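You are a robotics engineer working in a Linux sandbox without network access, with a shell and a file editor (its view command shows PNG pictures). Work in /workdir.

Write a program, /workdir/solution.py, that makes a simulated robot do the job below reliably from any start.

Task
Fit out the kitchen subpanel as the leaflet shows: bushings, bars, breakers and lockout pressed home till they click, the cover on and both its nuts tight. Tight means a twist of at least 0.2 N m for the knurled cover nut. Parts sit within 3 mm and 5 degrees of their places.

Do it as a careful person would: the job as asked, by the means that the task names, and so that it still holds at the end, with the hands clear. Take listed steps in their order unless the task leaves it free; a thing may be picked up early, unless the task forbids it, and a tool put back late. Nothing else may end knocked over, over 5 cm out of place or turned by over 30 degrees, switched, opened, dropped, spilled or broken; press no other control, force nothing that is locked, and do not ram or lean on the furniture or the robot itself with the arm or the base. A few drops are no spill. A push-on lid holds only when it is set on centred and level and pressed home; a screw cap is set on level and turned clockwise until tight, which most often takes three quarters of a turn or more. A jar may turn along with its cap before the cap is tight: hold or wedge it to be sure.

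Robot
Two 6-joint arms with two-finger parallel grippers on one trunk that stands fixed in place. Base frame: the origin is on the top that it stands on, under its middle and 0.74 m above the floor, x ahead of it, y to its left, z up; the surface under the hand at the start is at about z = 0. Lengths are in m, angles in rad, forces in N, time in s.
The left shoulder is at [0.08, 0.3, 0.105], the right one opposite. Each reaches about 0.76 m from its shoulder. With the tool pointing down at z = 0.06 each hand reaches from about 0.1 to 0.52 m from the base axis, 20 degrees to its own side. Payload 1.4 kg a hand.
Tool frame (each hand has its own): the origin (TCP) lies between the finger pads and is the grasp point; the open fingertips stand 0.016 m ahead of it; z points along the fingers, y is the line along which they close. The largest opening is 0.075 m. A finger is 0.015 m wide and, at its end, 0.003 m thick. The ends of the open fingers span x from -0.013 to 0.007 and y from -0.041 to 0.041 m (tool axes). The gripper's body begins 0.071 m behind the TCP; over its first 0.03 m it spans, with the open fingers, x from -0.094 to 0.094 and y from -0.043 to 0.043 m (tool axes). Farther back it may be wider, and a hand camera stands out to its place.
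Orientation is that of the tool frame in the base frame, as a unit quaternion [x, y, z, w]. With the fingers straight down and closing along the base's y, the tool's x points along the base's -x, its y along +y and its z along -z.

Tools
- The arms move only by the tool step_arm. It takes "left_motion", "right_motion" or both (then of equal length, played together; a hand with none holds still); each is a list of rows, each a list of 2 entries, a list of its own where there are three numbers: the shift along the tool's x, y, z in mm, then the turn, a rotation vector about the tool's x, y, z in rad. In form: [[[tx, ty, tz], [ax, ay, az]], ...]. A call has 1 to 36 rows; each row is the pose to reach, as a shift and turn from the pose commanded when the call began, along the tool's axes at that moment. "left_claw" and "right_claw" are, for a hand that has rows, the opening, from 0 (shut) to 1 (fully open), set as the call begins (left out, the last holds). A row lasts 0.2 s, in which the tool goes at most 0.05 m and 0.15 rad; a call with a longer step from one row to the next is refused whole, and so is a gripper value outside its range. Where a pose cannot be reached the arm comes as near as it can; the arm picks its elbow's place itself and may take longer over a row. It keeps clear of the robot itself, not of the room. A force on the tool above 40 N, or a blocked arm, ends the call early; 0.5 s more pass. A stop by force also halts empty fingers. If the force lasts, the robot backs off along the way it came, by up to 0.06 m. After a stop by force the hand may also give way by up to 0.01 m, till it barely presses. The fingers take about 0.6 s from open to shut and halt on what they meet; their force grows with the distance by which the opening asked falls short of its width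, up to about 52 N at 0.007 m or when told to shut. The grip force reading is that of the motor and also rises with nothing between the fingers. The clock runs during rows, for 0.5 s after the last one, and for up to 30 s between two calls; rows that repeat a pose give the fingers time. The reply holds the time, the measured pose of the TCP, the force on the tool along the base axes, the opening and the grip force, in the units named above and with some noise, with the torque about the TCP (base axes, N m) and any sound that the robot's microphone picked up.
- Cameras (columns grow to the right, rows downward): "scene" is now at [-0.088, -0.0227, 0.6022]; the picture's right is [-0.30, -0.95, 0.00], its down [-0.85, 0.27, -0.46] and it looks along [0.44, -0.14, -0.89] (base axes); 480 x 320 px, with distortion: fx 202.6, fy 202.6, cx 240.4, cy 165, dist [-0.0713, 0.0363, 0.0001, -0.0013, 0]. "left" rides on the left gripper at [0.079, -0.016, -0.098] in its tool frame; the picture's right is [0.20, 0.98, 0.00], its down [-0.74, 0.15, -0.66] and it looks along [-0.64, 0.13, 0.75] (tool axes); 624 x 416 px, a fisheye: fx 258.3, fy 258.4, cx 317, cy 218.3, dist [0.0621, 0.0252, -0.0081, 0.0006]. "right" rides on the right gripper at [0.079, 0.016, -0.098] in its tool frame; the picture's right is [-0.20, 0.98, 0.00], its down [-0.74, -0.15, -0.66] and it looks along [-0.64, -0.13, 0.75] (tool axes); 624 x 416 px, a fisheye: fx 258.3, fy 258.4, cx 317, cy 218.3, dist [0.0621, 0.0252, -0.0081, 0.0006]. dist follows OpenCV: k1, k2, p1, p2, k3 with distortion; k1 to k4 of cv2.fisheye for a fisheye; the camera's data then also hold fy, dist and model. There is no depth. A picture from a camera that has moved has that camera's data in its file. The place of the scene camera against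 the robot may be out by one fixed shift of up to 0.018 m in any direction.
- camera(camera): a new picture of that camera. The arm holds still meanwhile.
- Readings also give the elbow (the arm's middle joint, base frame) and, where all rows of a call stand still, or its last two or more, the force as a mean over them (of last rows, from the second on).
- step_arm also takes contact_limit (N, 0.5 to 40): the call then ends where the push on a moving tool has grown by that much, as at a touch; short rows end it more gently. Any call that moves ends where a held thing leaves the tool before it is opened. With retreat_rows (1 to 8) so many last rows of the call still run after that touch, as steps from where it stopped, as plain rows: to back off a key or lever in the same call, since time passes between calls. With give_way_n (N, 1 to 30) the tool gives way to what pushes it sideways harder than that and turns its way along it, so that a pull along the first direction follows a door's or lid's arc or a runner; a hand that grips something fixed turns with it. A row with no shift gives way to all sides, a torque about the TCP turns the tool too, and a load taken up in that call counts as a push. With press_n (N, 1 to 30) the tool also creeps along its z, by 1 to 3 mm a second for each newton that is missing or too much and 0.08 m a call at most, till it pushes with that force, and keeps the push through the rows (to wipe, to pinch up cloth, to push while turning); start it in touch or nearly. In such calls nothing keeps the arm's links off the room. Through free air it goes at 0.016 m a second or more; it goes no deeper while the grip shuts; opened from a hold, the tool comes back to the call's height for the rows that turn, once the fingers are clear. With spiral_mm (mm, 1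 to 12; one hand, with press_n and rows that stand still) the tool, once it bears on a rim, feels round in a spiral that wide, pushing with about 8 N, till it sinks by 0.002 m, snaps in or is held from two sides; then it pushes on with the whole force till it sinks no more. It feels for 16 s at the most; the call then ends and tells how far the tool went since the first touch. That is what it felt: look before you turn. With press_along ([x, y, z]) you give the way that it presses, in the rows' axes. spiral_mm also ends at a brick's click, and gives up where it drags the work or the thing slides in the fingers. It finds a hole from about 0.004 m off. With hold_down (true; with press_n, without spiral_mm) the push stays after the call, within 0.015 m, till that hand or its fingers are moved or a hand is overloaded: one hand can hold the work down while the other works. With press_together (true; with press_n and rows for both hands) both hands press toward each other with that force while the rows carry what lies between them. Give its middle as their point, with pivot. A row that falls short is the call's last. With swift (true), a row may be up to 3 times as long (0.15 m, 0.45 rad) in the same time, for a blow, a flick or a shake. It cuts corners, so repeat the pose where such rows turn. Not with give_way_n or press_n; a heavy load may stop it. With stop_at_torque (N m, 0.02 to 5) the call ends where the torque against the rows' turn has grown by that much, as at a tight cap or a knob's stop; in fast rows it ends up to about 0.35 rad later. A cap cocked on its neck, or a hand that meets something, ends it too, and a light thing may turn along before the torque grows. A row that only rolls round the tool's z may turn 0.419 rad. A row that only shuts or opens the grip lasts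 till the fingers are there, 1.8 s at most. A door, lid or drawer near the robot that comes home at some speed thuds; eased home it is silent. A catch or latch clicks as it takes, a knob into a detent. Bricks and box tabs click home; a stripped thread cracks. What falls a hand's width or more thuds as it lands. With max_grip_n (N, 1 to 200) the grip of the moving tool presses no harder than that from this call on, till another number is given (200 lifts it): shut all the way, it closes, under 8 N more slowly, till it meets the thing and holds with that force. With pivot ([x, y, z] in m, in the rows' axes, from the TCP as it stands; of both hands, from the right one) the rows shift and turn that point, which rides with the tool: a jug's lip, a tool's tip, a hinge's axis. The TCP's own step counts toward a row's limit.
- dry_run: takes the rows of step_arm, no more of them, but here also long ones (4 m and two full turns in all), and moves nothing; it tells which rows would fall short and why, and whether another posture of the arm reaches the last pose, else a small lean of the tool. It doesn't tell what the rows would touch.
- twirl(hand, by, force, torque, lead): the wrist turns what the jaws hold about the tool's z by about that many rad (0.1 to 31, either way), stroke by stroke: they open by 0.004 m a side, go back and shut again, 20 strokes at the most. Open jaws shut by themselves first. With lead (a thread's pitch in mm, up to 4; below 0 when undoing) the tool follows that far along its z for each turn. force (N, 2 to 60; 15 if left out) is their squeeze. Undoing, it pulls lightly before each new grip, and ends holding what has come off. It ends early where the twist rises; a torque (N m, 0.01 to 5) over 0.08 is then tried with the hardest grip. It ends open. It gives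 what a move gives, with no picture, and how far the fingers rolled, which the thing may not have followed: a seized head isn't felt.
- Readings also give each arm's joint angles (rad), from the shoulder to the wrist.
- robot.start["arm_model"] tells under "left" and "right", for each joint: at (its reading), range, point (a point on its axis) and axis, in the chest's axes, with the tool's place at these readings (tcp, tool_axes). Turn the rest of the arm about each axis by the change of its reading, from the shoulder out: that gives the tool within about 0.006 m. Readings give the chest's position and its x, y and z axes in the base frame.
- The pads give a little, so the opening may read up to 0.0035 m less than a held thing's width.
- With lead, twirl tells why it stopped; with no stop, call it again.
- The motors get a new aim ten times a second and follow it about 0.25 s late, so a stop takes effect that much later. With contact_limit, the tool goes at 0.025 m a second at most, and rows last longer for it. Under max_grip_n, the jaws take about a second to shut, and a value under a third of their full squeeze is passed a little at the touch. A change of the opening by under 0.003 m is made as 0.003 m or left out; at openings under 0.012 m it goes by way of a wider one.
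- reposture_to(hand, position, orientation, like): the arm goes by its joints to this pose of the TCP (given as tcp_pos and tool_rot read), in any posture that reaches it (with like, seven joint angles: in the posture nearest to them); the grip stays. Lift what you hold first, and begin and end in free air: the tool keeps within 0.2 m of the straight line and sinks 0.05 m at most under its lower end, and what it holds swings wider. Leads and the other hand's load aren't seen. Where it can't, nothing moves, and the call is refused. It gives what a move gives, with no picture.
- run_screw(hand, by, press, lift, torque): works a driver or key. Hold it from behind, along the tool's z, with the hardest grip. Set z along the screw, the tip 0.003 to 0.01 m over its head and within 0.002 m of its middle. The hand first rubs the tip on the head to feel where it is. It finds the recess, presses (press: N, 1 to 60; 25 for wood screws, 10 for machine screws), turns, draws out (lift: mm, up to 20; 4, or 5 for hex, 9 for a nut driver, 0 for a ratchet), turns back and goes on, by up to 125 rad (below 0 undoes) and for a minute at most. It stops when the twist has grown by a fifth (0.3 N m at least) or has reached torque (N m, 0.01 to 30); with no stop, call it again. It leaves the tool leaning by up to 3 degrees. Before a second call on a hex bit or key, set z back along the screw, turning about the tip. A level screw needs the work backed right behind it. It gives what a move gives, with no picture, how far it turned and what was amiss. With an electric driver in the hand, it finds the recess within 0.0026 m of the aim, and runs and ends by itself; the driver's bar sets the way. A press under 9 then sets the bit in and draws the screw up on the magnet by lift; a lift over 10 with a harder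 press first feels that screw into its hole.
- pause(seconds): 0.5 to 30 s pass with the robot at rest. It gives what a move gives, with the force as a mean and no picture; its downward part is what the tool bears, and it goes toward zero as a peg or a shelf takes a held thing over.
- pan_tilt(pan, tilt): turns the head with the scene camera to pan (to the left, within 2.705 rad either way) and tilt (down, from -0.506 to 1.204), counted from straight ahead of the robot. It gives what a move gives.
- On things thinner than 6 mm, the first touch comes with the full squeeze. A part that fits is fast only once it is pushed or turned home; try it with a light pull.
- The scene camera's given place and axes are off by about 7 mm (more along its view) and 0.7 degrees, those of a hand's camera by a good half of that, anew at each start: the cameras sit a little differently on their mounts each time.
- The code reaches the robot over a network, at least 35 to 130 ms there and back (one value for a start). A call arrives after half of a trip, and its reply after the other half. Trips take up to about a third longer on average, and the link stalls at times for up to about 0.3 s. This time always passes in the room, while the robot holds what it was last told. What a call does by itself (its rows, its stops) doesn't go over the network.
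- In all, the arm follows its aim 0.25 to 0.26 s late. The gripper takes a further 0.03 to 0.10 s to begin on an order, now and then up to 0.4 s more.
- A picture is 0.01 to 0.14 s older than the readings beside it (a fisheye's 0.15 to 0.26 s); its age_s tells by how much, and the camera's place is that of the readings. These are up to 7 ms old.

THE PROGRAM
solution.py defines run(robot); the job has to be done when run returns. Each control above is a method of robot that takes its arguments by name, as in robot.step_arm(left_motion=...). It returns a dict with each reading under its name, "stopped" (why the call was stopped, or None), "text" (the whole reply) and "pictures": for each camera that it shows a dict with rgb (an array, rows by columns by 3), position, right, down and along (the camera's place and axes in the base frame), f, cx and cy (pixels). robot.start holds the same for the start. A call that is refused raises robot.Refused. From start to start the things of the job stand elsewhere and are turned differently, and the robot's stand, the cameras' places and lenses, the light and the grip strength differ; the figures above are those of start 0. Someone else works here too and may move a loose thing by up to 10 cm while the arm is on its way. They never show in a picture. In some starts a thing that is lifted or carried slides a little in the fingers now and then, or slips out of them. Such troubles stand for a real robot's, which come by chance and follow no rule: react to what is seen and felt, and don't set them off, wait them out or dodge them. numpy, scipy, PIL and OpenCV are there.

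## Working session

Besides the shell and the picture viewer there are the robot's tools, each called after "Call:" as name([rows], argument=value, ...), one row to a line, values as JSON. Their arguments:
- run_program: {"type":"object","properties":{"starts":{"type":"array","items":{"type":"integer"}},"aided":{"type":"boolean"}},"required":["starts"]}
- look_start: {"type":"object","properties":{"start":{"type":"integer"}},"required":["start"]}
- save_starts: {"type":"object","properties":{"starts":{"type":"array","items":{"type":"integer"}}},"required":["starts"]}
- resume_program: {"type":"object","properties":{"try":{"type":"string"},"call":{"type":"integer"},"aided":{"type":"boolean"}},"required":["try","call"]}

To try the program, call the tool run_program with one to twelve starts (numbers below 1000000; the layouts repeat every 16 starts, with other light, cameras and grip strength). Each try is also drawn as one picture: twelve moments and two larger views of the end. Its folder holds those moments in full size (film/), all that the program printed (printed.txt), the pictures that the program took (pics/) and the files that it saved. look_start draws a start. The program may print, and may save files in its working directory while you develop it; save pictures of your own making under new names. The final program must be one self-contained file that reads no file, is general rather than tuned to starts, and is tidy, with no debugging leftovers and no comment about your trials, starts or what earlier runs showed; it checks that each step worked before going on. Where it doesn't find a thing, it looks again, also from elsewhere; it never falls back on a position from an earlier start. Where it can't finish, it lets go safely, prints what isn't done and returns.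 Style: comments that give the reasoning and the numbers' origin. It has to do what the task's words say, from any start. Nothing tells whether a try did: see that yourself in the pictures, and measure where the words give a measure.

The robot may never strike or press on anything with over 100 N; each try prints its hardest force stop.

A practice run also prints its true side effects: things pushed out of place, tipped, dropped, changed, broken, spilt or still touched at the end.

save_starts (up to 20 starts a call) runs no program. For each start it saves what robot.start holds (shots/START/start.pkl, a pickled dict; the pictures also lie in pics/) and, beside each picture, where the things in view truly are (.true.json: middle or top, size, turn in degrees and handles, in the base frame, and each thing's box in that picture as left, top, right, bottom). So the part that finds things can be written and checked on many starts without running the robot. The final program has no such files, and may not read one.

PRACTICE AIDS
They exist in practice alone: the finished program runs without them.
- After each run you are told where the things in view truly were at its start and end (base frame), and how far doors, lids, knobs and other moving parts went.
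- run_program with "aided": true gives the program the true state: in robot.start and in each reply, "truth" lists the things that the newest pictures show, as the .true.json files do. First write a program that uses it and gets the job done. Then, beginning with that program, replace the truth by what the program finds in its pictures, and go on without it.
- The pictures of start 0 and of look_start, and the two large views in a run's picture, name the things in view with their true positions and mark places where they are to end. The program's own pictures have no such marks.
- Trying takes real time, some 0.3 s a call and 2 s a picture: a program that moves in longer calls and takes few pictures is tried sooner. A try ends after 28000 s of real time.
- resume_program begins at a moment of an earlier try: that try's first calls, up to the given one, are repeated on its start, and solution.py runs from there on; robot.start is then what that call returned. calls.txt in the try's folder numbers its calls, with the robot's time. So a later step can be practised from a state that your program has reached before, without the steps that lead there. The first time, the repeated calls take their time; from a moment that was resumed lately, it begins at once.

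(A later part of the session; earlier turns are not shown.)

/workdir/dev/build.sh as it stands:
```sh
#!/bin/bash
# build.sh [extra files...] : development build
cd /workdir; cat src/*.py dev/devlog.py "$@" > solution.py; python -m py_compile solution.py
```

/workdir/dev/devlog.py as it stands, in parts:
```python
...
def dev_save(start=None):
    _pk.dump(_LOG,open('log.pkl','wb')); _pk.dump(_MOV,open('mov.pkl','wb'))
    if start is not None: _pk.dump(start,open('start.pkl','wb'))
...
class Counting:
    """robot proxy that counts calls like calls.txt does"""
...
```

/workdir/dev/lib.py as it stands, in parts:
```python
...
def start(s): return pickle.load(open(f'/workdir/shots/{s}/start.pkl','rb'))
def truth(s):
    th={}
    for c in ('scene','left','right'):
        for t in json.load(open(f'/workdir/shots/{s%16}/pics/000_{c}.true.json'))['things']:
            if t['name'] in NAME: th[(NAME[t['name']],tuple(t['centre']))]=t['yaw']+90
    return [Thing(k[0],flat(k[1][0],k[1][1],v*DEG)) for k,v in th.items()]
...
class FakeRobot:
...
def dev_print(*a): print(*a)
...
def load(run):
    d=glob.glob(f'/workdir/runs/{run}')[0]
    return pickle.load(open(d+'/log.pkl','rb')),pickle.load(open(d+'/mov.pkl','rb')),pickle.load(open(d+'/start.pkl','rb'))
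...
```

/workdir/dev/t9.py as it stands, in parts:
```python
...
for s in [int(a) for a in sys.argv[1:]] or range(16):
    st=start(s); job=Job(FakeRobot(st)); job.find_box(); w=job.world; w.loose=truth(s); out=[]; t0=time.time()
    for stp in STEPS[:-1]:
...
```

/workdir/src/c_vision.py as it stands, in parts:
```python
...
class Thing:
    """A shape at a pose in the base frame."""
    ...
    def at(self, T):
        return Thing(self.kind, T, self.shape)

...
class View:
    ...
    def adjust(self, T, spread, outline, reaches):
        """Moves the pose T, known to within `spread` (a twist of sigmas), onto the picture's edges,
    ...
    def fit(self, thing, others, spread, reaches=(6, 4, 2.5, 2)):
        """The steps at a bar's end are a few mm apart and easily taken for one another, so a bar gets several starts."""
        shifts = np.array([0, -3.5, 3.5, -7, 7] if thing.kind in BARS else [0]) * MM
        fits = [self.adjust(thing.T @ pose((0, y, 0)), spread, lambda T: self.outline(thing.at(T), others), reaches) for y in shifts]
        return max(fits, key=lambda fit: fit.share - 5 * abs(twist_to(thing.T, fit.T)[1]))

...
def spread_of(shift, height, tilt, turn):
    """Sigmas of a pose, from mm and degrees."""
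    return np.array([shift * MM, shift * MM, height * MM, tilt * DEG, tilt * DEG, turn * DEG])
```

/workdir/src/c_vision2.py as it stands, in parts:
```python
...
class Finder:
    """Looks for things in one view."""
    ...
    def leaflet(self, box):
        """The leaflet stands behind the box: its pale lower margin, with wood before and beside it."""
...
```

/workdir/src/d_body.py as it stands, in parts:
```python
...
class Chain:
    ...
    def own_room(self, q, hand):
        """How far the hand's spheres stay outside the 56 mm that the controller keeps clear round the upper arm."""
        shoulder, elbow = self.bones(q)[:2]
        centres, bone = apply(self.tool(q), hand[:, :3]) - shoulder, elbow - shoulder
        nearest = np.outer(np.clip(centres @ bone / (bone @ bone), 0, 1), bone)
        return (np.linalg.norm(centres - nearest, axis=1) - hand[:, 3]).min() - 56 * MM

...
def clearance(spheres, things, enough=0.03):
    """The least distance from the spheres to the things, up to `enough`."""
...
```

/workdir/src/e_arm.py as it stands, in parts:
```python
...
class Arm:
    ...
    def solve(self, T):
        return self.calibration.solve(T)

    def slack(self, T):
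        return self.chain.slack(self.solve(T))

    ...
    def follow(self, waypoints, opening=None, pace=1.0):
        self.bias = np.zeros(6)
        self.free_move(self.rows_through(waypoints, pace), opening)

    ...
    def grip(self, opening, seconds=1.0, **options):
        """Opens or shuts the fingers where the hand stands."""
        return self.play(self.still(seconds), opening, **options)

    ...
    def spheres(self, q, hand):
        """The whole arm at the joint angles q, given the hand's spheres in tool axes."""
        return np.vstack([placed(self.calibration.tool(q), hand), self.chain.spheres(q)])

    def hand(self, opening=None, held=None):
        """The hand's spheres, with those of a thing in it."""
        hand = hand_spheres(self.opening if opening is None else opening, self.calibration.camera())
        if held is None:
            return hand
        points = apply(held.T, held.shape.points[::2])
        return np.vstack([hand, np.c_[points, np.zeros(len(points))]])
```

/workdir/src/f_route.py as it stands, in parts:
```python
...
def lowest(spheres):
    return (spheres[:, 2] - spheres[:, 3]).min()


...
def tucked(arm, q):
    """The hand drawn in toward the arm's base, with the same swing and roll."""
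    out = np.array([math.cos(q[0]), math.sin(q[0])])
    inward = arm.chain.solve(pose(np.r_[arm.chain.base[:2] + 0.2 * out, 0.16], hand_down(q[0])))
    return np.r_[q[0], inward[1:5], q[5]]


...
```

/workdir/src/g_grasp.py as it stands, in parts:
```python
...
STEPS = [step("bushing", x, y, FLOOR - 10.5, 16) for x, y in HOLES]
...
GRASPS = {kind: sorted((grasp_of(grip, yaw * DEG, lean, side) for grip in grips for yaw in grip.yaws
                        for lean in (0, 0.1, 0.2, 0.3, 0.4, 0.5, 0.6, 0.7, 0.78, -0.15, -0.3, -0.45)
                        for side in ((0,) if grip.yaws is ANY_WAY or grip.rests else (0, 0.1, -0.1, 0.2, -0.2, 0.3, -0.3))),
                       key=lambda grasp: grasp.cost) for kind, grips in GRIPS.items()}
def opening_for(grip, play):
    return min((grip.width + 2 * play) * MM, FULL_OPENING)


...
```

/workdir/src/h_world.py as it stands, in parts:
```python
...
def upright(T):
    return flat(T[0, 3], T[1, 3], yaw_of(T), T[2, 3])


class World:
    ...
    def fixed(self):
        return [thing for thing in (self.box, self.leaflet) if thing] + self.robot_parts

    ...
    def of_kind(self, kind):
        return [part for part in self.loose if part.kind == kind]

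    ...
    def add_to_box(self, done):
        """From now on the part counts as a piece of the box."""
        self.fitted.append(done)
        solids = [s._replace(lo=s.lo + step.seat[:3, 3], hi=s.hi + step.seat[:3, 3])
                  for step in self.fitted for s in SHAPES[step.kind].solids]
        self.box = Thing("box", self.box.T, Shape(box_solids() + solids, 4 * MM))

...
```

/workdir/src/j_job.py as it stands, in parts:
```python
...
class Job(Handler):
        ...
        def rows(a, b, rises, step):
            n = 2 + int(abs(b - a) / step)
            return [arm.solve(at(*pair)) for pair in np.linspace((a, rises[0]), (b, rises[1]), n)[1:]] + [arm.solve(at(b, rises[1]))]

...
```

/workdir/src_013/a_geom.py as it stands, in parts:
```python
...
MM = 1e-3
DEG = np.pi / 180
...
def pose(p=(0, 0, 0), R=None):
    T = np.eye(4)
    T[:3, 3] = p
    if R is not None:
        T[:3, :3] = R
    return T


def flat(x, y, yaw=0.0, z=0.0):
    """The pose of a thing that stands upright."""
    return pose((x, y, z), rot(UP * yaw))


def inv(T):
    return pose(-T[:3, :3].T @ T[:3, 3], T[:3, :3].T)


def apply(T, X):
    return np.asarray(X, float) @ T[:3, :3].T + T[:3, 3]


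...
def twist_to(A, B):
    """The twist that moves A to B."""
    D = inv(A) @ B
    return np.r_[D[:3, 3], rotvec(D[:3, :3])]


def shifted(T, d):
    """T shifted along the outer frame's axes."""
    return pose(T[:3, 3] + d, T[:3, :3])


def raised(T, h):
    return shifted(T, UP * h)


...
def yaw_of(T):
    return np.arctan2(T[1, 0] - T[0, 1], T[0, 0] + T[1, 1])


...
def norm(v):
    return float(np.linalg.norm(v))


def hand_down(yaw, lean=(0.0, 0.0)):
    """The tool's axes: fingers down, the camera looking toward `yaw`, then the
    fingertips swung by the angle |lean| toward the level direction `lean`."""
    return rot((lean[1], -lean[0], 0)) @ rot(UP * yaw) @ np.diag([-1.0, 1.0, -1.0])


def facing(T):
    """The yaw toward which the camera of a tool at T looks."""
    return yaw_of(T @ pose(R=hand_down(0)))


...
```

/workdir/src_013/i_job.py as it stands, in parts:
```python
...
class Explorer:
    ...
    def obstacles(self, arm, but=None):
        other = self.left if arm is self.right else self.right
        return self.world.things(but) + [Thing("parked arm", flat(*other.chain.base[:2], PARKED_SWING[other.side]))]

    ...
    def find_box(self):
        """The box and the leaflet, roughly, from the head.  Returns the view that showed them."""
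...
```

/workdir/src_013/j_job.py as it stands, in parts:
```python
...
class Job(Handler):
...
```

```bash
cd /workdir/dev; cat > t38.py <<'E'
from lib import *
def why(job,arm,part,grasps,n=8):
    O=job.obstacles(arm,part); rows=[]
    for g in grasps:
        T=part.T@g.reach; q=arm.solve(T); op=opening_for(g.grip,g.grip.play); hand=arm.hand(op); sp=arm.spheres(q,hand)
        sl=min(arm.chain.slack(q),arm.slack(raised(T,0.006)))
        if sl<-0.05: continue
        c=min((clearance(sp,[t]),t.kind) for t in O); own=[arm.chain.own_room(arm.solve(raised(T,h)),hand)*1000 for h in (0,0.04,0.08)]
        sc=min((sl-0.06)*200,c[0]*1000,own[0],lowest(sp[sp[:,3]>0])*1000)
        rows.append((sc,f"  {arm.side} face {facing(T)/DEG:.0f} lean {np.arcsin(-g.hold[2,0]):.2f} slack {sl:.2f} clear {c[0]*1000:.0f} {c[1]} own {np.round(own)} low {lowest(sp[sp[:,3]>0])*1000:.0f} q {q.round(2)}"))
    for r in sorted(rows,reverse=True)[:n]: print(r[1])
if __name__=='__main__':
  for s,kind,xy in ((1,'bushing',(0.132,-0.349)),(14,'bushing',(0.151,-0.306)),(10,'bushing',(0.175,-0.31)),(2,'bushing',(0.197,-0.277)),(4,'bushing',(0.264,-0.354)),(15,'nut',(0.443,-0.093))):
    st=start(s); job=Job(FakeRobot(st)); job.find_box(); w=job.world; w.loose=[p for p in truth(s) if p.kind!='bushing' or norm(p.T[:2,3]-xy)<0.01]
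    if kind=='nut':
        w.loose=w.of_kind('nut')
        for stp in STEPS[:14]: w.add_to_box(stp)
    part=min(w.loose,key=lambda p:norm(p.T[:2,3]-xy)); print(s,kind,xy,'in box axes',apply(inv(w.box.T),part.T[:3,3]))
    for arm in job.arms: why(job,arm,part,GRASPS[kind],3)
E
python t38.py; python - <<'E'
from lib import *
a=Arm(FakeRobot(start(1)),'left'); print(a.chain.low,a.chain.high)
E
```

```text
1 bushing (0.132, -0.349) in box axes [-0.205 -0.149  0.   ]
  right face -78 lean -0.30 slack 0.36 clear 10 pedestal own [ -3.  -5. -10.] low 73 q [-0.99  1.79 -2.26  0.19  0.11 -0.35]
  right face -78 lean -0.45 slack 0.33 clear 14 pedestal own [ -3.  -2. -12.] low 56 q [-1.03  1.62 -2.21  0.16  0.14 -0.3 ]
  right face -93 lean -0.45 slack 0.34 clear 12 pedestal own [ -4. -10. -12.] low 56 q [-1.18  1.67 -2.25  0.17  0.19 -0.4 ]
  left face -93 lean 0.78 slack 0.06 clear -46 pedestal own [221. 174. 151.] low 25 q [-1.43  0.45 -0.39  0.72 -0.13 -0.14]
  left face -78 lean 0.78 slack 0.09 clear -62 parked arm own [229. 181. 158.] low 25 q [-1.48  0.46 -0.42  0.73  0.08  0.08]
14 bushing (0.151, -0.306) in box axes [-0.182 -0.125  0.   ]
  right face -60 lean -0.45 slack 0.34 clear 16 pedestal own [ 2. -5. -9.] low 56 q [-0.61  1.65 -2.23  0.17  0.18 -0.39]
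  right face -45 lean -0.45 slack 0.33 clear 5 box own [-2.  3. -8.] low 56 q [-0.47  1.6  -2.18  0.16  0.14 -0.29]
  right face -45 lean -0.30 slack 0.37 clear 5 box own [-3.  0. -6.] low 73 q [-0.43  1.76 -2.24  0.19  0.1  -0.34]
  left face -120 lean 0.78 slack 0.19 clear -28 parked arm own [222. 201. 155.] low 25 q [-1.31  0.53 -0.52  0.6  -0.52 -0.61]
  left face -105 lean 0.78 slack 0.46 clear -41 parked arm own [237. 226. 193.] low 25 q [-1.35  0.66 -0.77  0.84 -0.33 -0.36]
  left face -75 lean 0.60 slack -0.04 clear -41 parked arm own [183. 137. 113.] low 49 q [-1.43  0.45 -0.31  0.45  0.07  0.1 ]
10 bushing (0.175, -0.31) in box axes [-0.102 -0.155  0.   ]
  right face -58 lean -0.15 slack 0.43 clear -1 box own [ 0. 10. 15.] low 88 q [-0.42  1.87 -2.26  0.26  0.08 -0.58]
  right face -43 lean -0.00 slack 0.47 clear -1 box own [ 4. 13. 18.] low 101 q [-0.26  2.   -2.29  0.3   0.   -0.49]
  right face -43 lean -0.15 slack 0.44 clear -1 box own [ 9. 17. 18.] low 88 q [-0.33  1.83 -2.23  0.26  0.06 -0.41]
  left face -118 lean 0.78 slack 0.04 clear -11 parked arm own [217. 174. 150.] low 24 q [-1.28  0.45 -0.38  0.53 -0.52 -0.61]
  left face -103 lean 0.78 slack 0.37 clear -24 parked arm own [234. 217. 177.] low 24 q [-1.31  0.61 -0.69  0.8  -0.33 -0.36]
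  left face -103 lean 0.70 slack 0.12 clear -30 parked arm own [209. 163. 132.] low 35 q [-1.32  0.5  -0.45  0.59 -0.3  -0.37]
2 bushing (0.197, -0.277) in box axes [-0.141 -0.077  0.   ]
  right face -30 lean 0.10 slack 0.54 clear -1 box own [15. 27. 40.] low 101 q [ 0.06  1.99 -2.28  0.37 -0.06 -0.58]
  right face -45 lean 0.10 slack 0.52 clear -1 box own [ 1. 15. 33.] low 101 q [ 0.03  2.01 -2.28  0.35 -0.07 -0.81]
  right face -45 lean -0.00 slack 0.51 clear -1 box own [ 8. 20. 36.] low 101 q [-0.04  1.92 -2.25  0.33  0.   -0.74]
  left face -105 lean 0.70 slack 0.42 clear -1 box own [229. 207. 168.] low 36 q [-1.26  0.66 -0.74  0.69 -0.35 -0.45]
  left face -105 lean 0.78 slack 0.58 clear -1 box own [237. 230. 209.] low 24 q [-1.25  0.73 -0.9   0.86 -0.4  -0.44]
  left face -90 lean 0.78 slack 0.71 clear -1 box own [244. 238. 220.] low 24 q [-1.29  0.79 -1.02  0.99 -0.19 -0.2 ]
4 bushing (0.264, -0.354) in box axes [-0.072 -0.142  0.   ]
  right face 27 lean -0.00 slack 0.58 clear 1 box own [49. 53. 57.] low 101 q [-0.14  1.6  -2.    0.4   0.    0.61]
  right face 12 lean -0.00 slack 0.58 clear 1 box own [30. 34. 39.] low 101 q [-0.18  1.58 -1.98  0.4   0.    0.39]
  right face -33 lean 0.78 slack 0.24 clear 0 box own [21. 10. 10.] low 24 q [-0.03  2.36 -2.58  0.92 -0.38 -0.41]
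15 nut (0.443, -0.093) in box axes [0.13  0.105 0.   ]
  right face 4 lean 0.30 slack 0.71 clear -1 box own [196. 181. 163.] low 76 q [ 0.51  1.01 -1.25  0.52 -0.13 -0.42]
  right face -11 lean 0.30 slack 0.65 clear -1 box own [214. 203. 186.] low 76 q [ 0.51  0.99 -1.22  0.47 -0.19 -0.68]
  right face -11 lean 0.20 slack 0.52 clear -1 leaflet own [204. 185. 162.] low 86 q [ 0.48  0.91 -1.1   0.34 -0.12 -0.67]
  left face -101 lean 0.78 slack 0.52 clear -1 box own [217. 207. 193.] low 15 q [-0.65  0.7  -0.84  0.55 -0.68 -0.97]
  left face -71 lean 0.78 slack 0.95 clear -1 box own [246. 240. 233.] low 15 q [-0.71  0.91 -1.27  1.06 -0.36 -0.39]
  left face -56 lean 0.40 slack 0.22 clear -1 box own [160. 121.  73.] low 64 q [-0.79  0.59 -0.54  0.35 -0.07 -0.17]
[-3.019 -0.489 -2.814 -0.205 -1.536 -2.06 ] [2.583 3.107 0.205 2.867 1.536 2.059]
```

```bash
cd /workdir/dev; python - <<'E'
import json
j=json.load(open('/workdir/shots/4/pics/000_scene.true.json')); print(j.keys()); print(j['things'][0]); print([t['name'] for t in j['things']])
for k in j:
    if k!='things': print(k,str(j[k])[:600])
E
ls ../shots; grep -E "pick right bushing|rake " ../runs/010_start{7,10}/dev.txt ../runs/013_start{4,14}/dev.txt | cut -c9-150 | head -50
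```

```text
dict_keys(['time_s', 'things'])
{'name': 'subpanel cover', 'centre': [0.322, 0.167, 0.015], 'size': [0.28, 0.21, 0.03], 'yaw': -79.0, 'tilt': 0, 'foot_top_z': [0.0, 0.03], 'box': [69, 132, 192, 238]}
['subpanel cover', 'cable bushing', 'cable bushing', 'cable bushing', 'cable bushing', 'white neutral bar', 'green ground bar', 'wide main breaker', 'yellow topped breaker', 'blue topped breaker', 'white topped breaker', 'yellow topped breaker', 'yellow topped breaker', 'blue topped breaker', 'knurled cover nut', 'knurled cover nut']
time_s 0.0
0
1
10
11
12
13
14
15
2
3
4
5
6
7
8
9
010_start7/dev.txt:[107s p21 m26]   pick right bushing 75 [-2.7 10.8  2.2  0.   0.   0. ] z 1.8 cost 0.29 lean 0.0 0.0
010_start7/dev.txt:[109s p22 m27]   pick right bushing 20 [0.8 0.1 0.3 0.  0.  0. ] z 2.1 cost 0.29 lean 0.0 0.0
010_start7/dev.txt:[146s p27 m44]   pick right bushing 75 [-1.   6.  -4.8  0.   0.   0. ] z -2.0 cost 0.27 lean 0.0 0.0
010_start7/dev.txt:[147s p28 m45]   pick right bushing 20 [0.9 0.6 0.4 0.  0.  0. ] z -1.6 cost 0.27 lean 0.0 0.0
010_start7/dev.txt:[183s p32 m62]   pick right bushing 75 [ 3.  -1.8  0.8  0.   0.   0. ] z 0.0 cost 0.25 lean 0.0 0.0
010_start7/dev.txt:[185s p33 m63]   pick right bushing 20 [ 0.4  1.6 -0.3  0.   0.   0. ] z -0.2 cost 0.25 lean 0.0 0.0
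010_start7/dev.txt:[217s p37 m79]   pick right bushing 75 [ 3.5 -1.6 -0.8  0.   0.   0. ] z -0.7 cost 0.49 lean 0.15 0.0
010_start7/dev.txt:[219s p38 m80]   pick right bushing 20 [0.5 1.3 0.7 0.  0.  0. ] z -0.0 cost 0.49 lean 0.15 0.0
010_start10/dev.txt:[79s p16 m19]   pick right bushing 75 [ 0.7 -0.5  6.2  0.   0.   0. ] z 4.6 cost 0.32 lean 0.0 0.0
010_start10/dev.txt:[81s p17 m20]   pick right bushing 20 [ 1.1 -1.  -0.6  0.   0.   0. ] z 4.0 cost 0.32 lean 0.0 0.0
010_start10/dev.txt:[121s p22 m38]   pick right bushing 75 [ 2.2  1.7 -2.5  0.   0.  -0. ] z 1.5 cost 0.3 lean 0.0 0.0
010_start10/dev.txt:[123s p23 m39]   pick right bushing 20 [ 0.7 -0.3 -0.4  0.   0.  -0. ] z 1.2 cost 0.3 lean 0.0 0.0
010_start10/dev.txt:[160s p27 m56]   pick right bushing 75 [-1.1 -0.2 -2.4  0.   0.   0. ] z -1.1 cost 0.3 lean 0.0 0.0
010_start10/dev.txt:[162s p28 m57]   pick right bushing 20 [ 0.7 -0.3  0.3  0.   0.   0. ] z -0.8 cost 0.3 lean 0.0 0.0
010_start10/dev.txt:[193s p32 m71]   pick right bushing 75 [ 1.2 -0.9 -3.7  0.   0.   0. ] z -0.6 cost 0.46 lean 0.15 0.0
010_start10/dev.txt:[195s p33 m72]   pick right bushing 20 [ 0.7 -0.4 -0.6  0.   0.   0. ] z -1.2 cost 0.46 lean 0.15 0.0
013_start4/dev.txt:[122s p24 m29]   pick right bushing 76 [-0.   3.1  1.8  0.   0.   0. ] z -1.0 cost 0.38 lean 0.0 0.0
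013_start4/dev.txt:[124s p25 m30]   pick right bushing 22 [0.7 0.8 0.4 0.  0.  0. ] z -0.6 cost 0.38 lean 0.0 0.0
013_start4/dev.txt:[171s p29 m54]   pick right bushing 76 [1.7 5.1 2.5 0.  0.  0. ] z 0.0 cost 0.37 lean 0.0 0.0
013_start4/dev.txt:[173s p30 m55]   pick right bushing 22 [1.8 0.4 0.9 0.  0.  0. ] z 0.9 cost 0.37 lean 0.0 0.0
013_start4/dev.txt:[221s p34 m82]   pick right bushing 76 [ 2.5 -2.   0.3  0.   0.   0. ] z -1.5 cost 0.35 lean 0.0 0.0
013_start4/dev.txt:[224s p35 m83]   pick right bushing 22 [ 0.5  0.6 -0.   0.   0.   0. ] z -1.6 cost 0.35 lean 0.0 0.0
013_start4/dev.txt:[259s p38 m103]   rake right [ 0.259 -0.349 -0.003] [-0.7   1.89 -2.39  0.84  0.48 -0.54] 0.0 [-0.056 -0.021 -0.   ]
013_start4/dev.txt:[264s p39 m104]   rake right [ 0.259 -0.349 -0.003] [-0.7   1.89 -2.39  0.84  0.48 -0.54] 0.0 [-0.056 -0.021 -0.   ]
013_start4/dev.txt:[266s p40 m105]   rake right [ 0.259 -0.349 -0.003] [-0.7   1.89 -2.39  0.84  0.48 -0.54] 0.0 [-0.056 -0.021 -0.   ]
013_start4/dev.txt:[272s p40 m109]   rake on [ 4.1 -0.1  0.3] [ 0.2 -0.4  3.6]
013_start4/dev.txt:[284s p44 m113]   pick right bushing 76 [-3.3 -1.5 -3.3  0.   0.   0. ] z -4.4 cost 0.5 lean 0.15 0.0
013_start4/dev.txt:[286s p45 m114]   pick right bushing 22 [-0.2  0.6  2.4  0.   0.   0. ] z -2.0 cost 0.5 lean 0.15 0.0
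013_start14/dev.txt:[81s p15 m18]   pick right bushing 76 [0.8 0.5 1.7 0.  0.  0. ] z -0.5 cost 0.4 lean 0.0 0.0
013_start14/dev.txt:[84s p16 m19]   pick right bushing 22 [ 1.1  0.1 -0.1  0.   0.   0. ] z -0.5 cost 0.4 lean 0.0 0.0
013_start14/dev.txt:[130s p21 m43]   pick right bushing 76 [0.7 7.6 1.5 0.  0.  0. ] z -1.2 cost 0.4 lean 0.0 0.0
013_start14/dev.txt:[132s p22 m44]   pick right bushing 22 [0.8 0.7 1.  0.  0.  0. ] z -0.2 cost 0.4 lean 0.0 0.0
013_start14/dev.txt:[178s p26 m68]   pick right bushing 76 [-0.5  2.   0.6  0.   0.   0. ] z -2.7 cost 0.4 lean 0.0 0.0
013_start14/dev.txt:[205s p33 m81]   pick right bushing 76 [-0.7  0.4  0.4  0.   0.   0. ] z -2.3 cost 0.4 lean 0.0 0.0
```

```bash
cd /workdir/dev; cat > mklay.py <<'E'
from lib import *
out={}
for s in range(16):
    st=start(s); job=Job(FakeRobot(st)); v=job.find_box(); w=job.world; parts=truth(s)
    for it in range(2):
        def outline(T):
            cols=[]
            for p in parts:
                if p.kind in ('neutral','nut'): continue
                P,N,step,wt=v.outline(p.at(T@p.T),[o.at(T@o.T) for o in parts if o is not p]+w.fixed())
                cols.append((apply(p.T,P),N,step,wt))
            return [np.concatenate(c) for c in zip(*cols)]
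        f=v.adjust(np.eye(4),spread_of(15,15,1,1),outline,(6,5,4,3,2,2,2))
        v.place=inv(f.T)@v.place
        b=v.fit(w.box.at(upright(inv(f.T)@w.box.T)*1.0),parts,spread_of(10,3,0.3,3),(4,3,2,2)); old=w.box.T
        w.box.T=flat(*b.T[:2,3],yaw_of(b.T))
    w.leaflet.T=Finder(v).leaflet(w.box)[1]
    out[s]=(w.box.T,w.leaflet.T); print(s,round(f.share,2),round(b.share,2),b.T[:3,3],round(yaw_of(b.T)/DEG,1),w.leaflet.T[:2,3])
pickle.dump(out,open('../tmp/layouts.pkl','wb'))
for run in ('010_start7','010_start9','010_start10','013_start4','013_start5','013_start14'):
    log,mov,st=load(run); e=log[40]; print(run,e['things'][0][1][:2,3],round(yaw_of(e['things'][0][1])/DEG,1),e['things'][1][1][:2,3])
E
python mklay.py
```

```text
0 0.82 0.9 [ 0.328 -0.148  0.003] -0.1 [ 0.503 -0.204]
1 0.0 0.89 [ 0.338 -0.201 -0.002] -0.3 [ 0.518 -0.288]
2 0.0 0.91 [ 0.339 -0.2   -0.003] -0.0 [ 0.554 -0.25 ]
3 0.7 0.94 [ 0.329 -0.199  0.002] -0.1 [ 0.559 -0.267]
4 0.76 0.89 [ 0.33  -0.201 -0.001] -0.0 [ 0.54  -0.335]
5 0.0 0.91 [ 0.322 -0.213 -0.003] 1.2 [ 0.533 -0.253]
6 0.2 0.91 [ 0.303 -0.299 -0.004] -0.8 [ 0.492 -0.376]
7 0.75 0.92 [ 0.329 -0.2    0.002] 0.0 [ 0.554 -0.298]
8 0.0 0.9 [ 0.339 -0.21  -0.007] 0.4 [ 0.575 -0.24 ]
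9 0.0 0.88 [ 0.317 -0.2   -0.003] -0.4 [ 0.532 -0.299]
10 0.0 0.91 [ 0.276 -0.154 -0.001] 0.3 [ 0.497 -0.167]
11 0.0 0.82 [ 0.333 -0.164 -0.008] 0.1 [ 0.508 -0.291]
12 0.0 0.88 [ 0.323 -0.213  0.002] -0.4 [ 0.522 -0.3  ]
13 0.6 0.88 [ 0.329 -0.199  0.002] -0.2 [ 0.534 -0.256]
14 0.0 0.92 [ 0.334 -0.182 -0.002] -0.2 [ 0.544 -0.227]
15 0.28 0.89 [ 0.325 -0.196  0.005] 0.1 [ 0.536 -0.287]
010_start7 [ 0.325 -0.202] 0.6 [ 0.543 -0.295]
010_start9 [ 0.331 -0.208] -0.3 [ 0.55  -0.307]
010_start10 [ 0.289 -0.154] 0.2 [ 0.508 -0.164]
013_start4 [ 0.323 -0.198] 0.4 [ 0.53  -0.331]
013_start5 [ 0.336 -0.2  ] 1.2 [ 0.539 -0.243]
013_start14 [ 0.334 -0.203] -0.0 [ 0.548 -0.247]
```

```bash
cd /workdir/dev; python - <<'E'
from lib import *
L=pickle.load(open('../tmp/layouts.pkl','rb'))
for s,(b,l) in L.items():
    x={10:0.281,6:0.30}.get(s,0.329); y={0:-0.15,10:-0.15,11:-0.15,6:-0.3}.get(s,-0.2)
    d=np.array([x,y,0])-b[:3,3]; L[s]=(flat(x,y,0),shifted(l,d))
pickle.dump(L,open('../tmp/layouts2.pkl','wb'))
E
cat >> lib.py <<'E'
def job_for(s):
    job=Job(FakeRobot(start(s))); w=job.world; b,l=pickle.load(open('/workdir/tmp/layouts2.pkl','rb'))[s]
    w.box,w.leaflet,w.loose=Thing('box',b),Thing('leaflet',l),truth(s); return job
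E
sed -i 's/st=start(s); job=Job(FakeRobot(st)); job.find_box(); w=job.world; w.loose=truth(s);/job=job_for(s); w=job.world;/' t9.py
sed -i 's/st=start(s); job=Job(FakeRobot(st)); job.find_box(); w=job.world;/job=job_for(s); w=job.world;/; s/(10,.bushing.,(0.175,-0.31)),/(10,"bushing",(0.175,-0.31)),(7,"bushing",(0.187,-0.324)),/' t38.py; python t38.py | grep -v "  left"
```

```text
1 bushing (0.132, -0.349) in box axes [-0.197 -0.149  0.   ]
  right face -78 lean -0.30 slack 0.36 clear 10 pedestal own [ -3.  -5. -10.] low 73 q [-0.99  1.79 -2.26  0.19  0.11 -0.35]
  right face -78 lean -0.45 slack 0.33 clear 14 pedestal own [ -3.  -2. -12.] low 56 q [-1.03  1.62 -2.21  0.16  0.14 -0.3 ]
  right face -93 lean -0.45 slack 0.34 clear 12 pedestal own [ -4. -10. -12.] low 56 q [-1.18  1.67 -2.25  0.17  0.19 -0.4 ]
14 bushing (0.151, -0.306) in box axes [-0.178 -0.106  0.   ]
  right face -60 lean -0.45 slack 0.34 clear 7 box own [ 2. -5. -9.] low 56 q [-0.61  1.65 -2.23  0.17  0.18 -0.39]
  right face -45 lean -0.45 slack 0.33 clear -1 box own [-2.  3. -8.] low 56 q [-0.47  1.6  -2.18  0.16  0.14 -0.29]
  right face -45 lean -0.30 slack 0.37 clear -1 box own [-3.  0. -6.] low 73 q [-0.43  1.76 -2.24  0.19  0.1  -0.34]
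10 bushing (0.175, -0.31) in box axes [-0.106 -0.16   0.   ]
  right face -58 lean -0.15 slack 0.43 clear 1 blue own [ 0. 10. 15.] low 88 q [-0.42  1.87 -2.26  0.26  0.08 -0.58]
  right face -43 lean -0.15 slack 0.44 clear -1 blue own [ 9. 17. 18.] low 88 q [-0.33  1.83 -2.23  0.26  0.06 -0.41]
  right face -43 lean -0.00 slack 0.47 clear -1 box own [ 4. 13. 18.] low 101 q [-0.26  2.   -2.29  0.3   0.   -0.49]
7 bushing (0.187, -0.324) in box axes [-0.142 -0.124  0.   ]
  right face -89 lean -0.45 slack 0.41 clear 4 box own [ 3.  9. 18.] low 56 q [-0.82  1.64 -2.21  0.23  0.3  -0.68]
  right face -44 lean 0.20 slack 0.47 clear 0 box own [ 3. 14. 29.] low 96 q [-0.22  2.15 -2.35  0.37 -0.1  -0.54]
  right face -74 lean -0.15 slack 0.45 clear -0 box own [ 1. 13. 27.] low 88 q [-0.55  1.85 -2.24  0.28  0.1  -0.73]
2 bushing (0.197, -0.277) in box axes [-0.132 -0.077  0.   ]
  right face -30 lean 0.10 slack 0.54 clear -1 box own [15. 27. 40.] low 101 q [ 0.06  1.99 -2.28  0.37 -0.06 -0.58]
  right face 60 lean -0.00 slack 0.51 clear -1 box own [ 6. 16. 27.] low 101 q [ 0.36  1.91 -2.25  0.33  0.    0.68]
  right face -45 lean 0.10 slack 0.52 clear -1 box own [ 1. 15. 33.] low 101 q [ 0.03  2.01 -2.28  0.35 -0.07 -0.81]
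4 bushing (0.264, -0.354) in box axes [-0.065 -0.154  0.   ]
  right face -108 lean -0.15 slack 0.57 clear 2 box own [63. 69. 77.] low 88 q [-0.58  1.68 -2.1   0.39  0.14 -1.3 ]
  right face 72 lean 0.70 slack 0.08 clear 2 box own [63. 67. 73.] low 35 q [-0.63  1.59 -2.05  0.2   0.66  1.98]
  right face -93 lean 0.10 slack 0.58 clear 2 box own [62. 69. 78.] low 101 q [-0.38  1.72 -2.09  0.4  -0.09 -1.24]
15 nut (0.443, -0.093) in box axes [0.114 0.107 0.   ]
  right face 4 lean -0.00 slack 0.23 clear -1 box own [130. 104.  69.] low 91 q [ 0.46  0.69 -0.74  0.05  0.   -0.39]
  right face -11 lean -0.00 slack 0.25 clear -1 box own [159. 136. 107.] low 92 q [ 0.44  0.72 -0.8   0.07  0.   -0.63]
  right face 4 lean 0.10 slack 0.40 clear -1 box own [159. 136. 107.] low 92 q [ 0.47  0.81 -0.94  0.22 -0.04 -0.4 ]
```

```bash
cd /workdir; cat > dev/e10.py <<'E'
import traceback
def run(robot):
    job=Job(Counting(robot)); _JOB[0]=job; job.dev_things=lambda: []
    arm=job.right; ch=arm.chain; rng=np.random.default_rng(1); out=[]
    try:
        arm.follow([tucked(arm,np.r_[-0.5,np.zeros(5)])+(0,-0.3,0.3,0,0,0)])
        for opening in (0.045,0.035,0.0,0.075):
            arm.grip(opening); hand=arm.hand(opening); n=0
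            while n<(300 if opening==0.045 else 130):
                sw=rng.uniform(-1.0,-0.2); o=np.array([np.cos(sw),np.sin(sw)]); z=rng.uniform(0.015,0.05) if rng.random()<0.65 else rng.uniform(0.05,0.16)
                R=hand_down(sw+rng.uniform(-2,2),rng.uniform(-0.7,0.6)*o+rng.uniform(-0.5,0.5)*o[::-1]*(-1,1))
                at=lambda r: pose(np.r_[ch.base[:2]+r*o,z],R)
                for r in np.arange(0.3,0.03,-0.005):
                    if ch.own_room(ch.solve(at(r)),hand)<0.015: break
                Ts=[at(x) for x in r-np.arange(34)*0.002 if x>0.02]; Ts=[T for k,T in enumerate(Ts) if all(ch.slack(ch.solve(S))>0.02 for S in Ts[:k+1])]
                if len(Ts)<15 or r>0.295 or ch.slack(ch.solve(at(r+0.03)))<0.02: continue
                Ts=[at(r+0.03)]+Ts
                try: text=robot.dry_run(right_motion=[[list(t[:3]/MM),list(t[3:])] for t in (twist_to(arm.aim,T) for T in Ts)])['text']
                except robot.Refused as e: text='REFUSED '+str(e)
                out.append((opening,Ts,text)); n+=1
    except Exception: dev_print(traceback.format_exc())
    _pk.dump(out,open('dry.pkl','wb')); dev_save(job.robot.start)
E
dev/build.sh dev/e10.py
```

```text
(no output)
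```

Call:
run_program(starts=[21])

```text
start 21: the program ran to its end; ended at 90 s after 695 calls; force stops 0; side effects: none; picture: runs/016_start21/film.png
truly, at the start (base frame, m): subpanel cover middle [0.28, 0.171, 0.015], turned -75.0 degrees; cable bushing middle [0.219, -0.399, 0.011], turned -111.0 degrees; cable bushing middle [0.23, -0.47, 0.011], turned -58.0 degrees; cable bushing middle [0.153, -0.475, 0.011], turned -101.0 degrees; cable bushing middle [0.251, -0.619, 0.011], turned -96.0 degrees; white neutral bar middle [0.537, 0.033, 0.011], turned -79.0 degrees; green ground bar middle [0.553, 0.131, 0.011], turned -83.0 degrees; wide main breaker middle [0.421, -0.405, 0.034], turned -101.0 degrees; yellow topped breaker middle [0.311, -0.535, 0.034], turned -98.0 degrees; blue topped breaker middle [0.314, -0.417, 0.034], turned -92.0 degrees; white topped breaker middle [0.473, -0.602, 0.034], turned -65.0 degrees; yellow topped breaker middle [0.431, -0.519, 0.034], turned -80.0 degrees; yellow topped breaker middle [0.374, -0.63, 0.034], turned -108.0 degrees; blue topped breaker middle [0.335, -0.485, 0.034], turned -95.0 degrees; knurled cover nut middle [0.448, 0.11, 0.007], turned -95.0 degrees; knurled cover nut middle [0.664, 0.026, 0.007], turned -89.0 degrees
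truly, at the end (base frame, m): subpanel cover middle [0.28, 0.171, 0.015], turned -75.0 degrees; cable bushing middle [0.219, -0.399, 0.011], turned -111.0 degrees; cable bushing middle [0.23, -0.47, 0.011], turned -58.0 degrees; cable bushing middle [0.153, -0.475, 0.011], turned -101.0 degrees; cable bushing middle [0.251, -0.619, 0.011], turned -96.0 degrees; white neutral bar middle [0.537, 0.033, 0.011], turned -79.0 degrees; green ground bar middle [0.553, 0.131, 0.011], turned -83.0 degrees; wide main breaker middle [0.421, -0.405, 0.034], turned -101.0 degrees; yellow topped breaker middle [0.311, -0.535, 0.034], turned -98.0 degrees; blue topped breaker middle [0.314, -0.417, 0.034], turned -92.0 degrees; white topped breaker middle [0.473, -0.602, 0.034], turned -65.0 degrees; yellow topped breaker middle [0.431, -0.519, 0.034], turned -80.0 degrees; yellow topped breaker middle [0.374, -0.63, 0.034], turned -108.0 degrees; blue topped breaker middle [0.335, -0.485, 0.034], turned -95.0 degrees; knurled cover nut middle [0.448, 0.11, 0.007], turned -95.0 degrees; knurled cover nut middle [0.664, 0.026, 0.007], turned -89.0 degrees
```

```bash
cd /workdir && ls && wc -l src/*.py && ls dev && cat dev/e10.py && cat dev/build.sh
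```

```text
__pycache__
dev
pics
runs
shots
solution.py
src
src_013
start0
tmp
   155 src/a_geom.py
   186 src/b_shapes.py
   194 src/c_vision.py
   201 src/c_vision2.py
   198 src/d_body.py
   202 src/e_arm.py
   114 src/f_route.py
   116 src/g_grasp.py
   103 src/h_world.py
   137 src/i_job.py
   529 src/j_job.py
  2135 total
ba.py
ba2.py
base0.py
base1.py
build.sh
cam.py
devlog.py
e1.py
e10.py
e2.py
e3.py
e4.py
e5.py
e6.py
e7.py
e8.py
e9.py
ed.py
fitfinger.py
fitgeo.py
fitgeo2.py
geo.py
kin.py
lib.py
mkck.py
mklay.py
mkset.py
mkset2.py
mv.py
sfm.py
shapes_dev.py
show.py
sum.py
sum.sh
t1.py
t10.py
t11.py
t12.py
t13.py
t14.py
t15.py
t16.py
t17.py
t18.py
t19.py
t2.py
t20.py
t21.py
t22.py
t23.py
t24.py
t25.py
t26.py
t3.py
t30.py
t31.py
t32.py
t33.py
t34.py
t35.py
t36.py
t37.py
t38.py
t4.py
t5.py
t6.py
t7.py
t8.py
t9.py
tile.py
import traceback
def run(robot):
    job=Job(Counting(robot)); _JOB[0]=job; job.dev_things=lambda: []
    arm=job.right; ch=arm.chain; rng=np.random.default_rng(1); out=[]
    try:
        arm.follow([tucked(arm,np.r_[-0.5,np.zeros(5)])+(0,-0.3,0.3,0,0,0)])
        for opening in (0.045,0.035,0.0,0.075):
            arm.grip(opening); hand=arm.hand(opening); n=0
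            while n<(300 if opening==0.045 else 130):
                sw=rng.uniform(-1.0,-0.2); o=np.array([np.cos(sw),np.sin(sw)]); z=rng.uniform(0.015,0.05) if rng.random()<0.65 else rng.uniform(0.05,0.16)
                R=hand_down(sw+rng.uniform(-2,2),rng.uniform(-0.7,0.6)*o+rng.uniform(-0.5,0.5)*o[::-1]*(-1,1))
                at=lambda r: pose(np.r_[ch.base[:2]+r*o,z],R)
                for r in np.arange(0.3,0.03,-0.005):
                    if ch.own_room(ch.solve(at(r)),hand)<0.015: break
                Ts=[at(x) for x in r-np.arange(34)*0.002 if x>0.02]; Ts=[T for k,T in enumerate(Ts) if all(ch.slack(ch.solve(S))>0.02 for S in Ts[:k+1])]
                if len(Ts)<15 or r>0.295 or ch.slack(ch.solve(at(r+0.03)))<0.02: continue
                Ts=[at(r+0.03)]+Ts
                try: text=robot.dry_run(right_motion=[[list(t[:3]/MM),list(t[3:])] for t in (twist_to(arm.aim,T) for T in Ts)])['text']
                except robot.Refused as e: text='REFUSED '+str(e)
                out.append((opening,Ts,text)); n+=1
    except Exception: dev_print(traceback.format_exc())
    _pk.dump(out,open('dry.pkl','wb')); dev_save(job.robot.start)
#!/bin/bash
# build.sh [extra files...] : development build
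cd /workdir; cat src/*.py dev/devlog.py "$@" > solution.py; python -m py_compile solution.py
```

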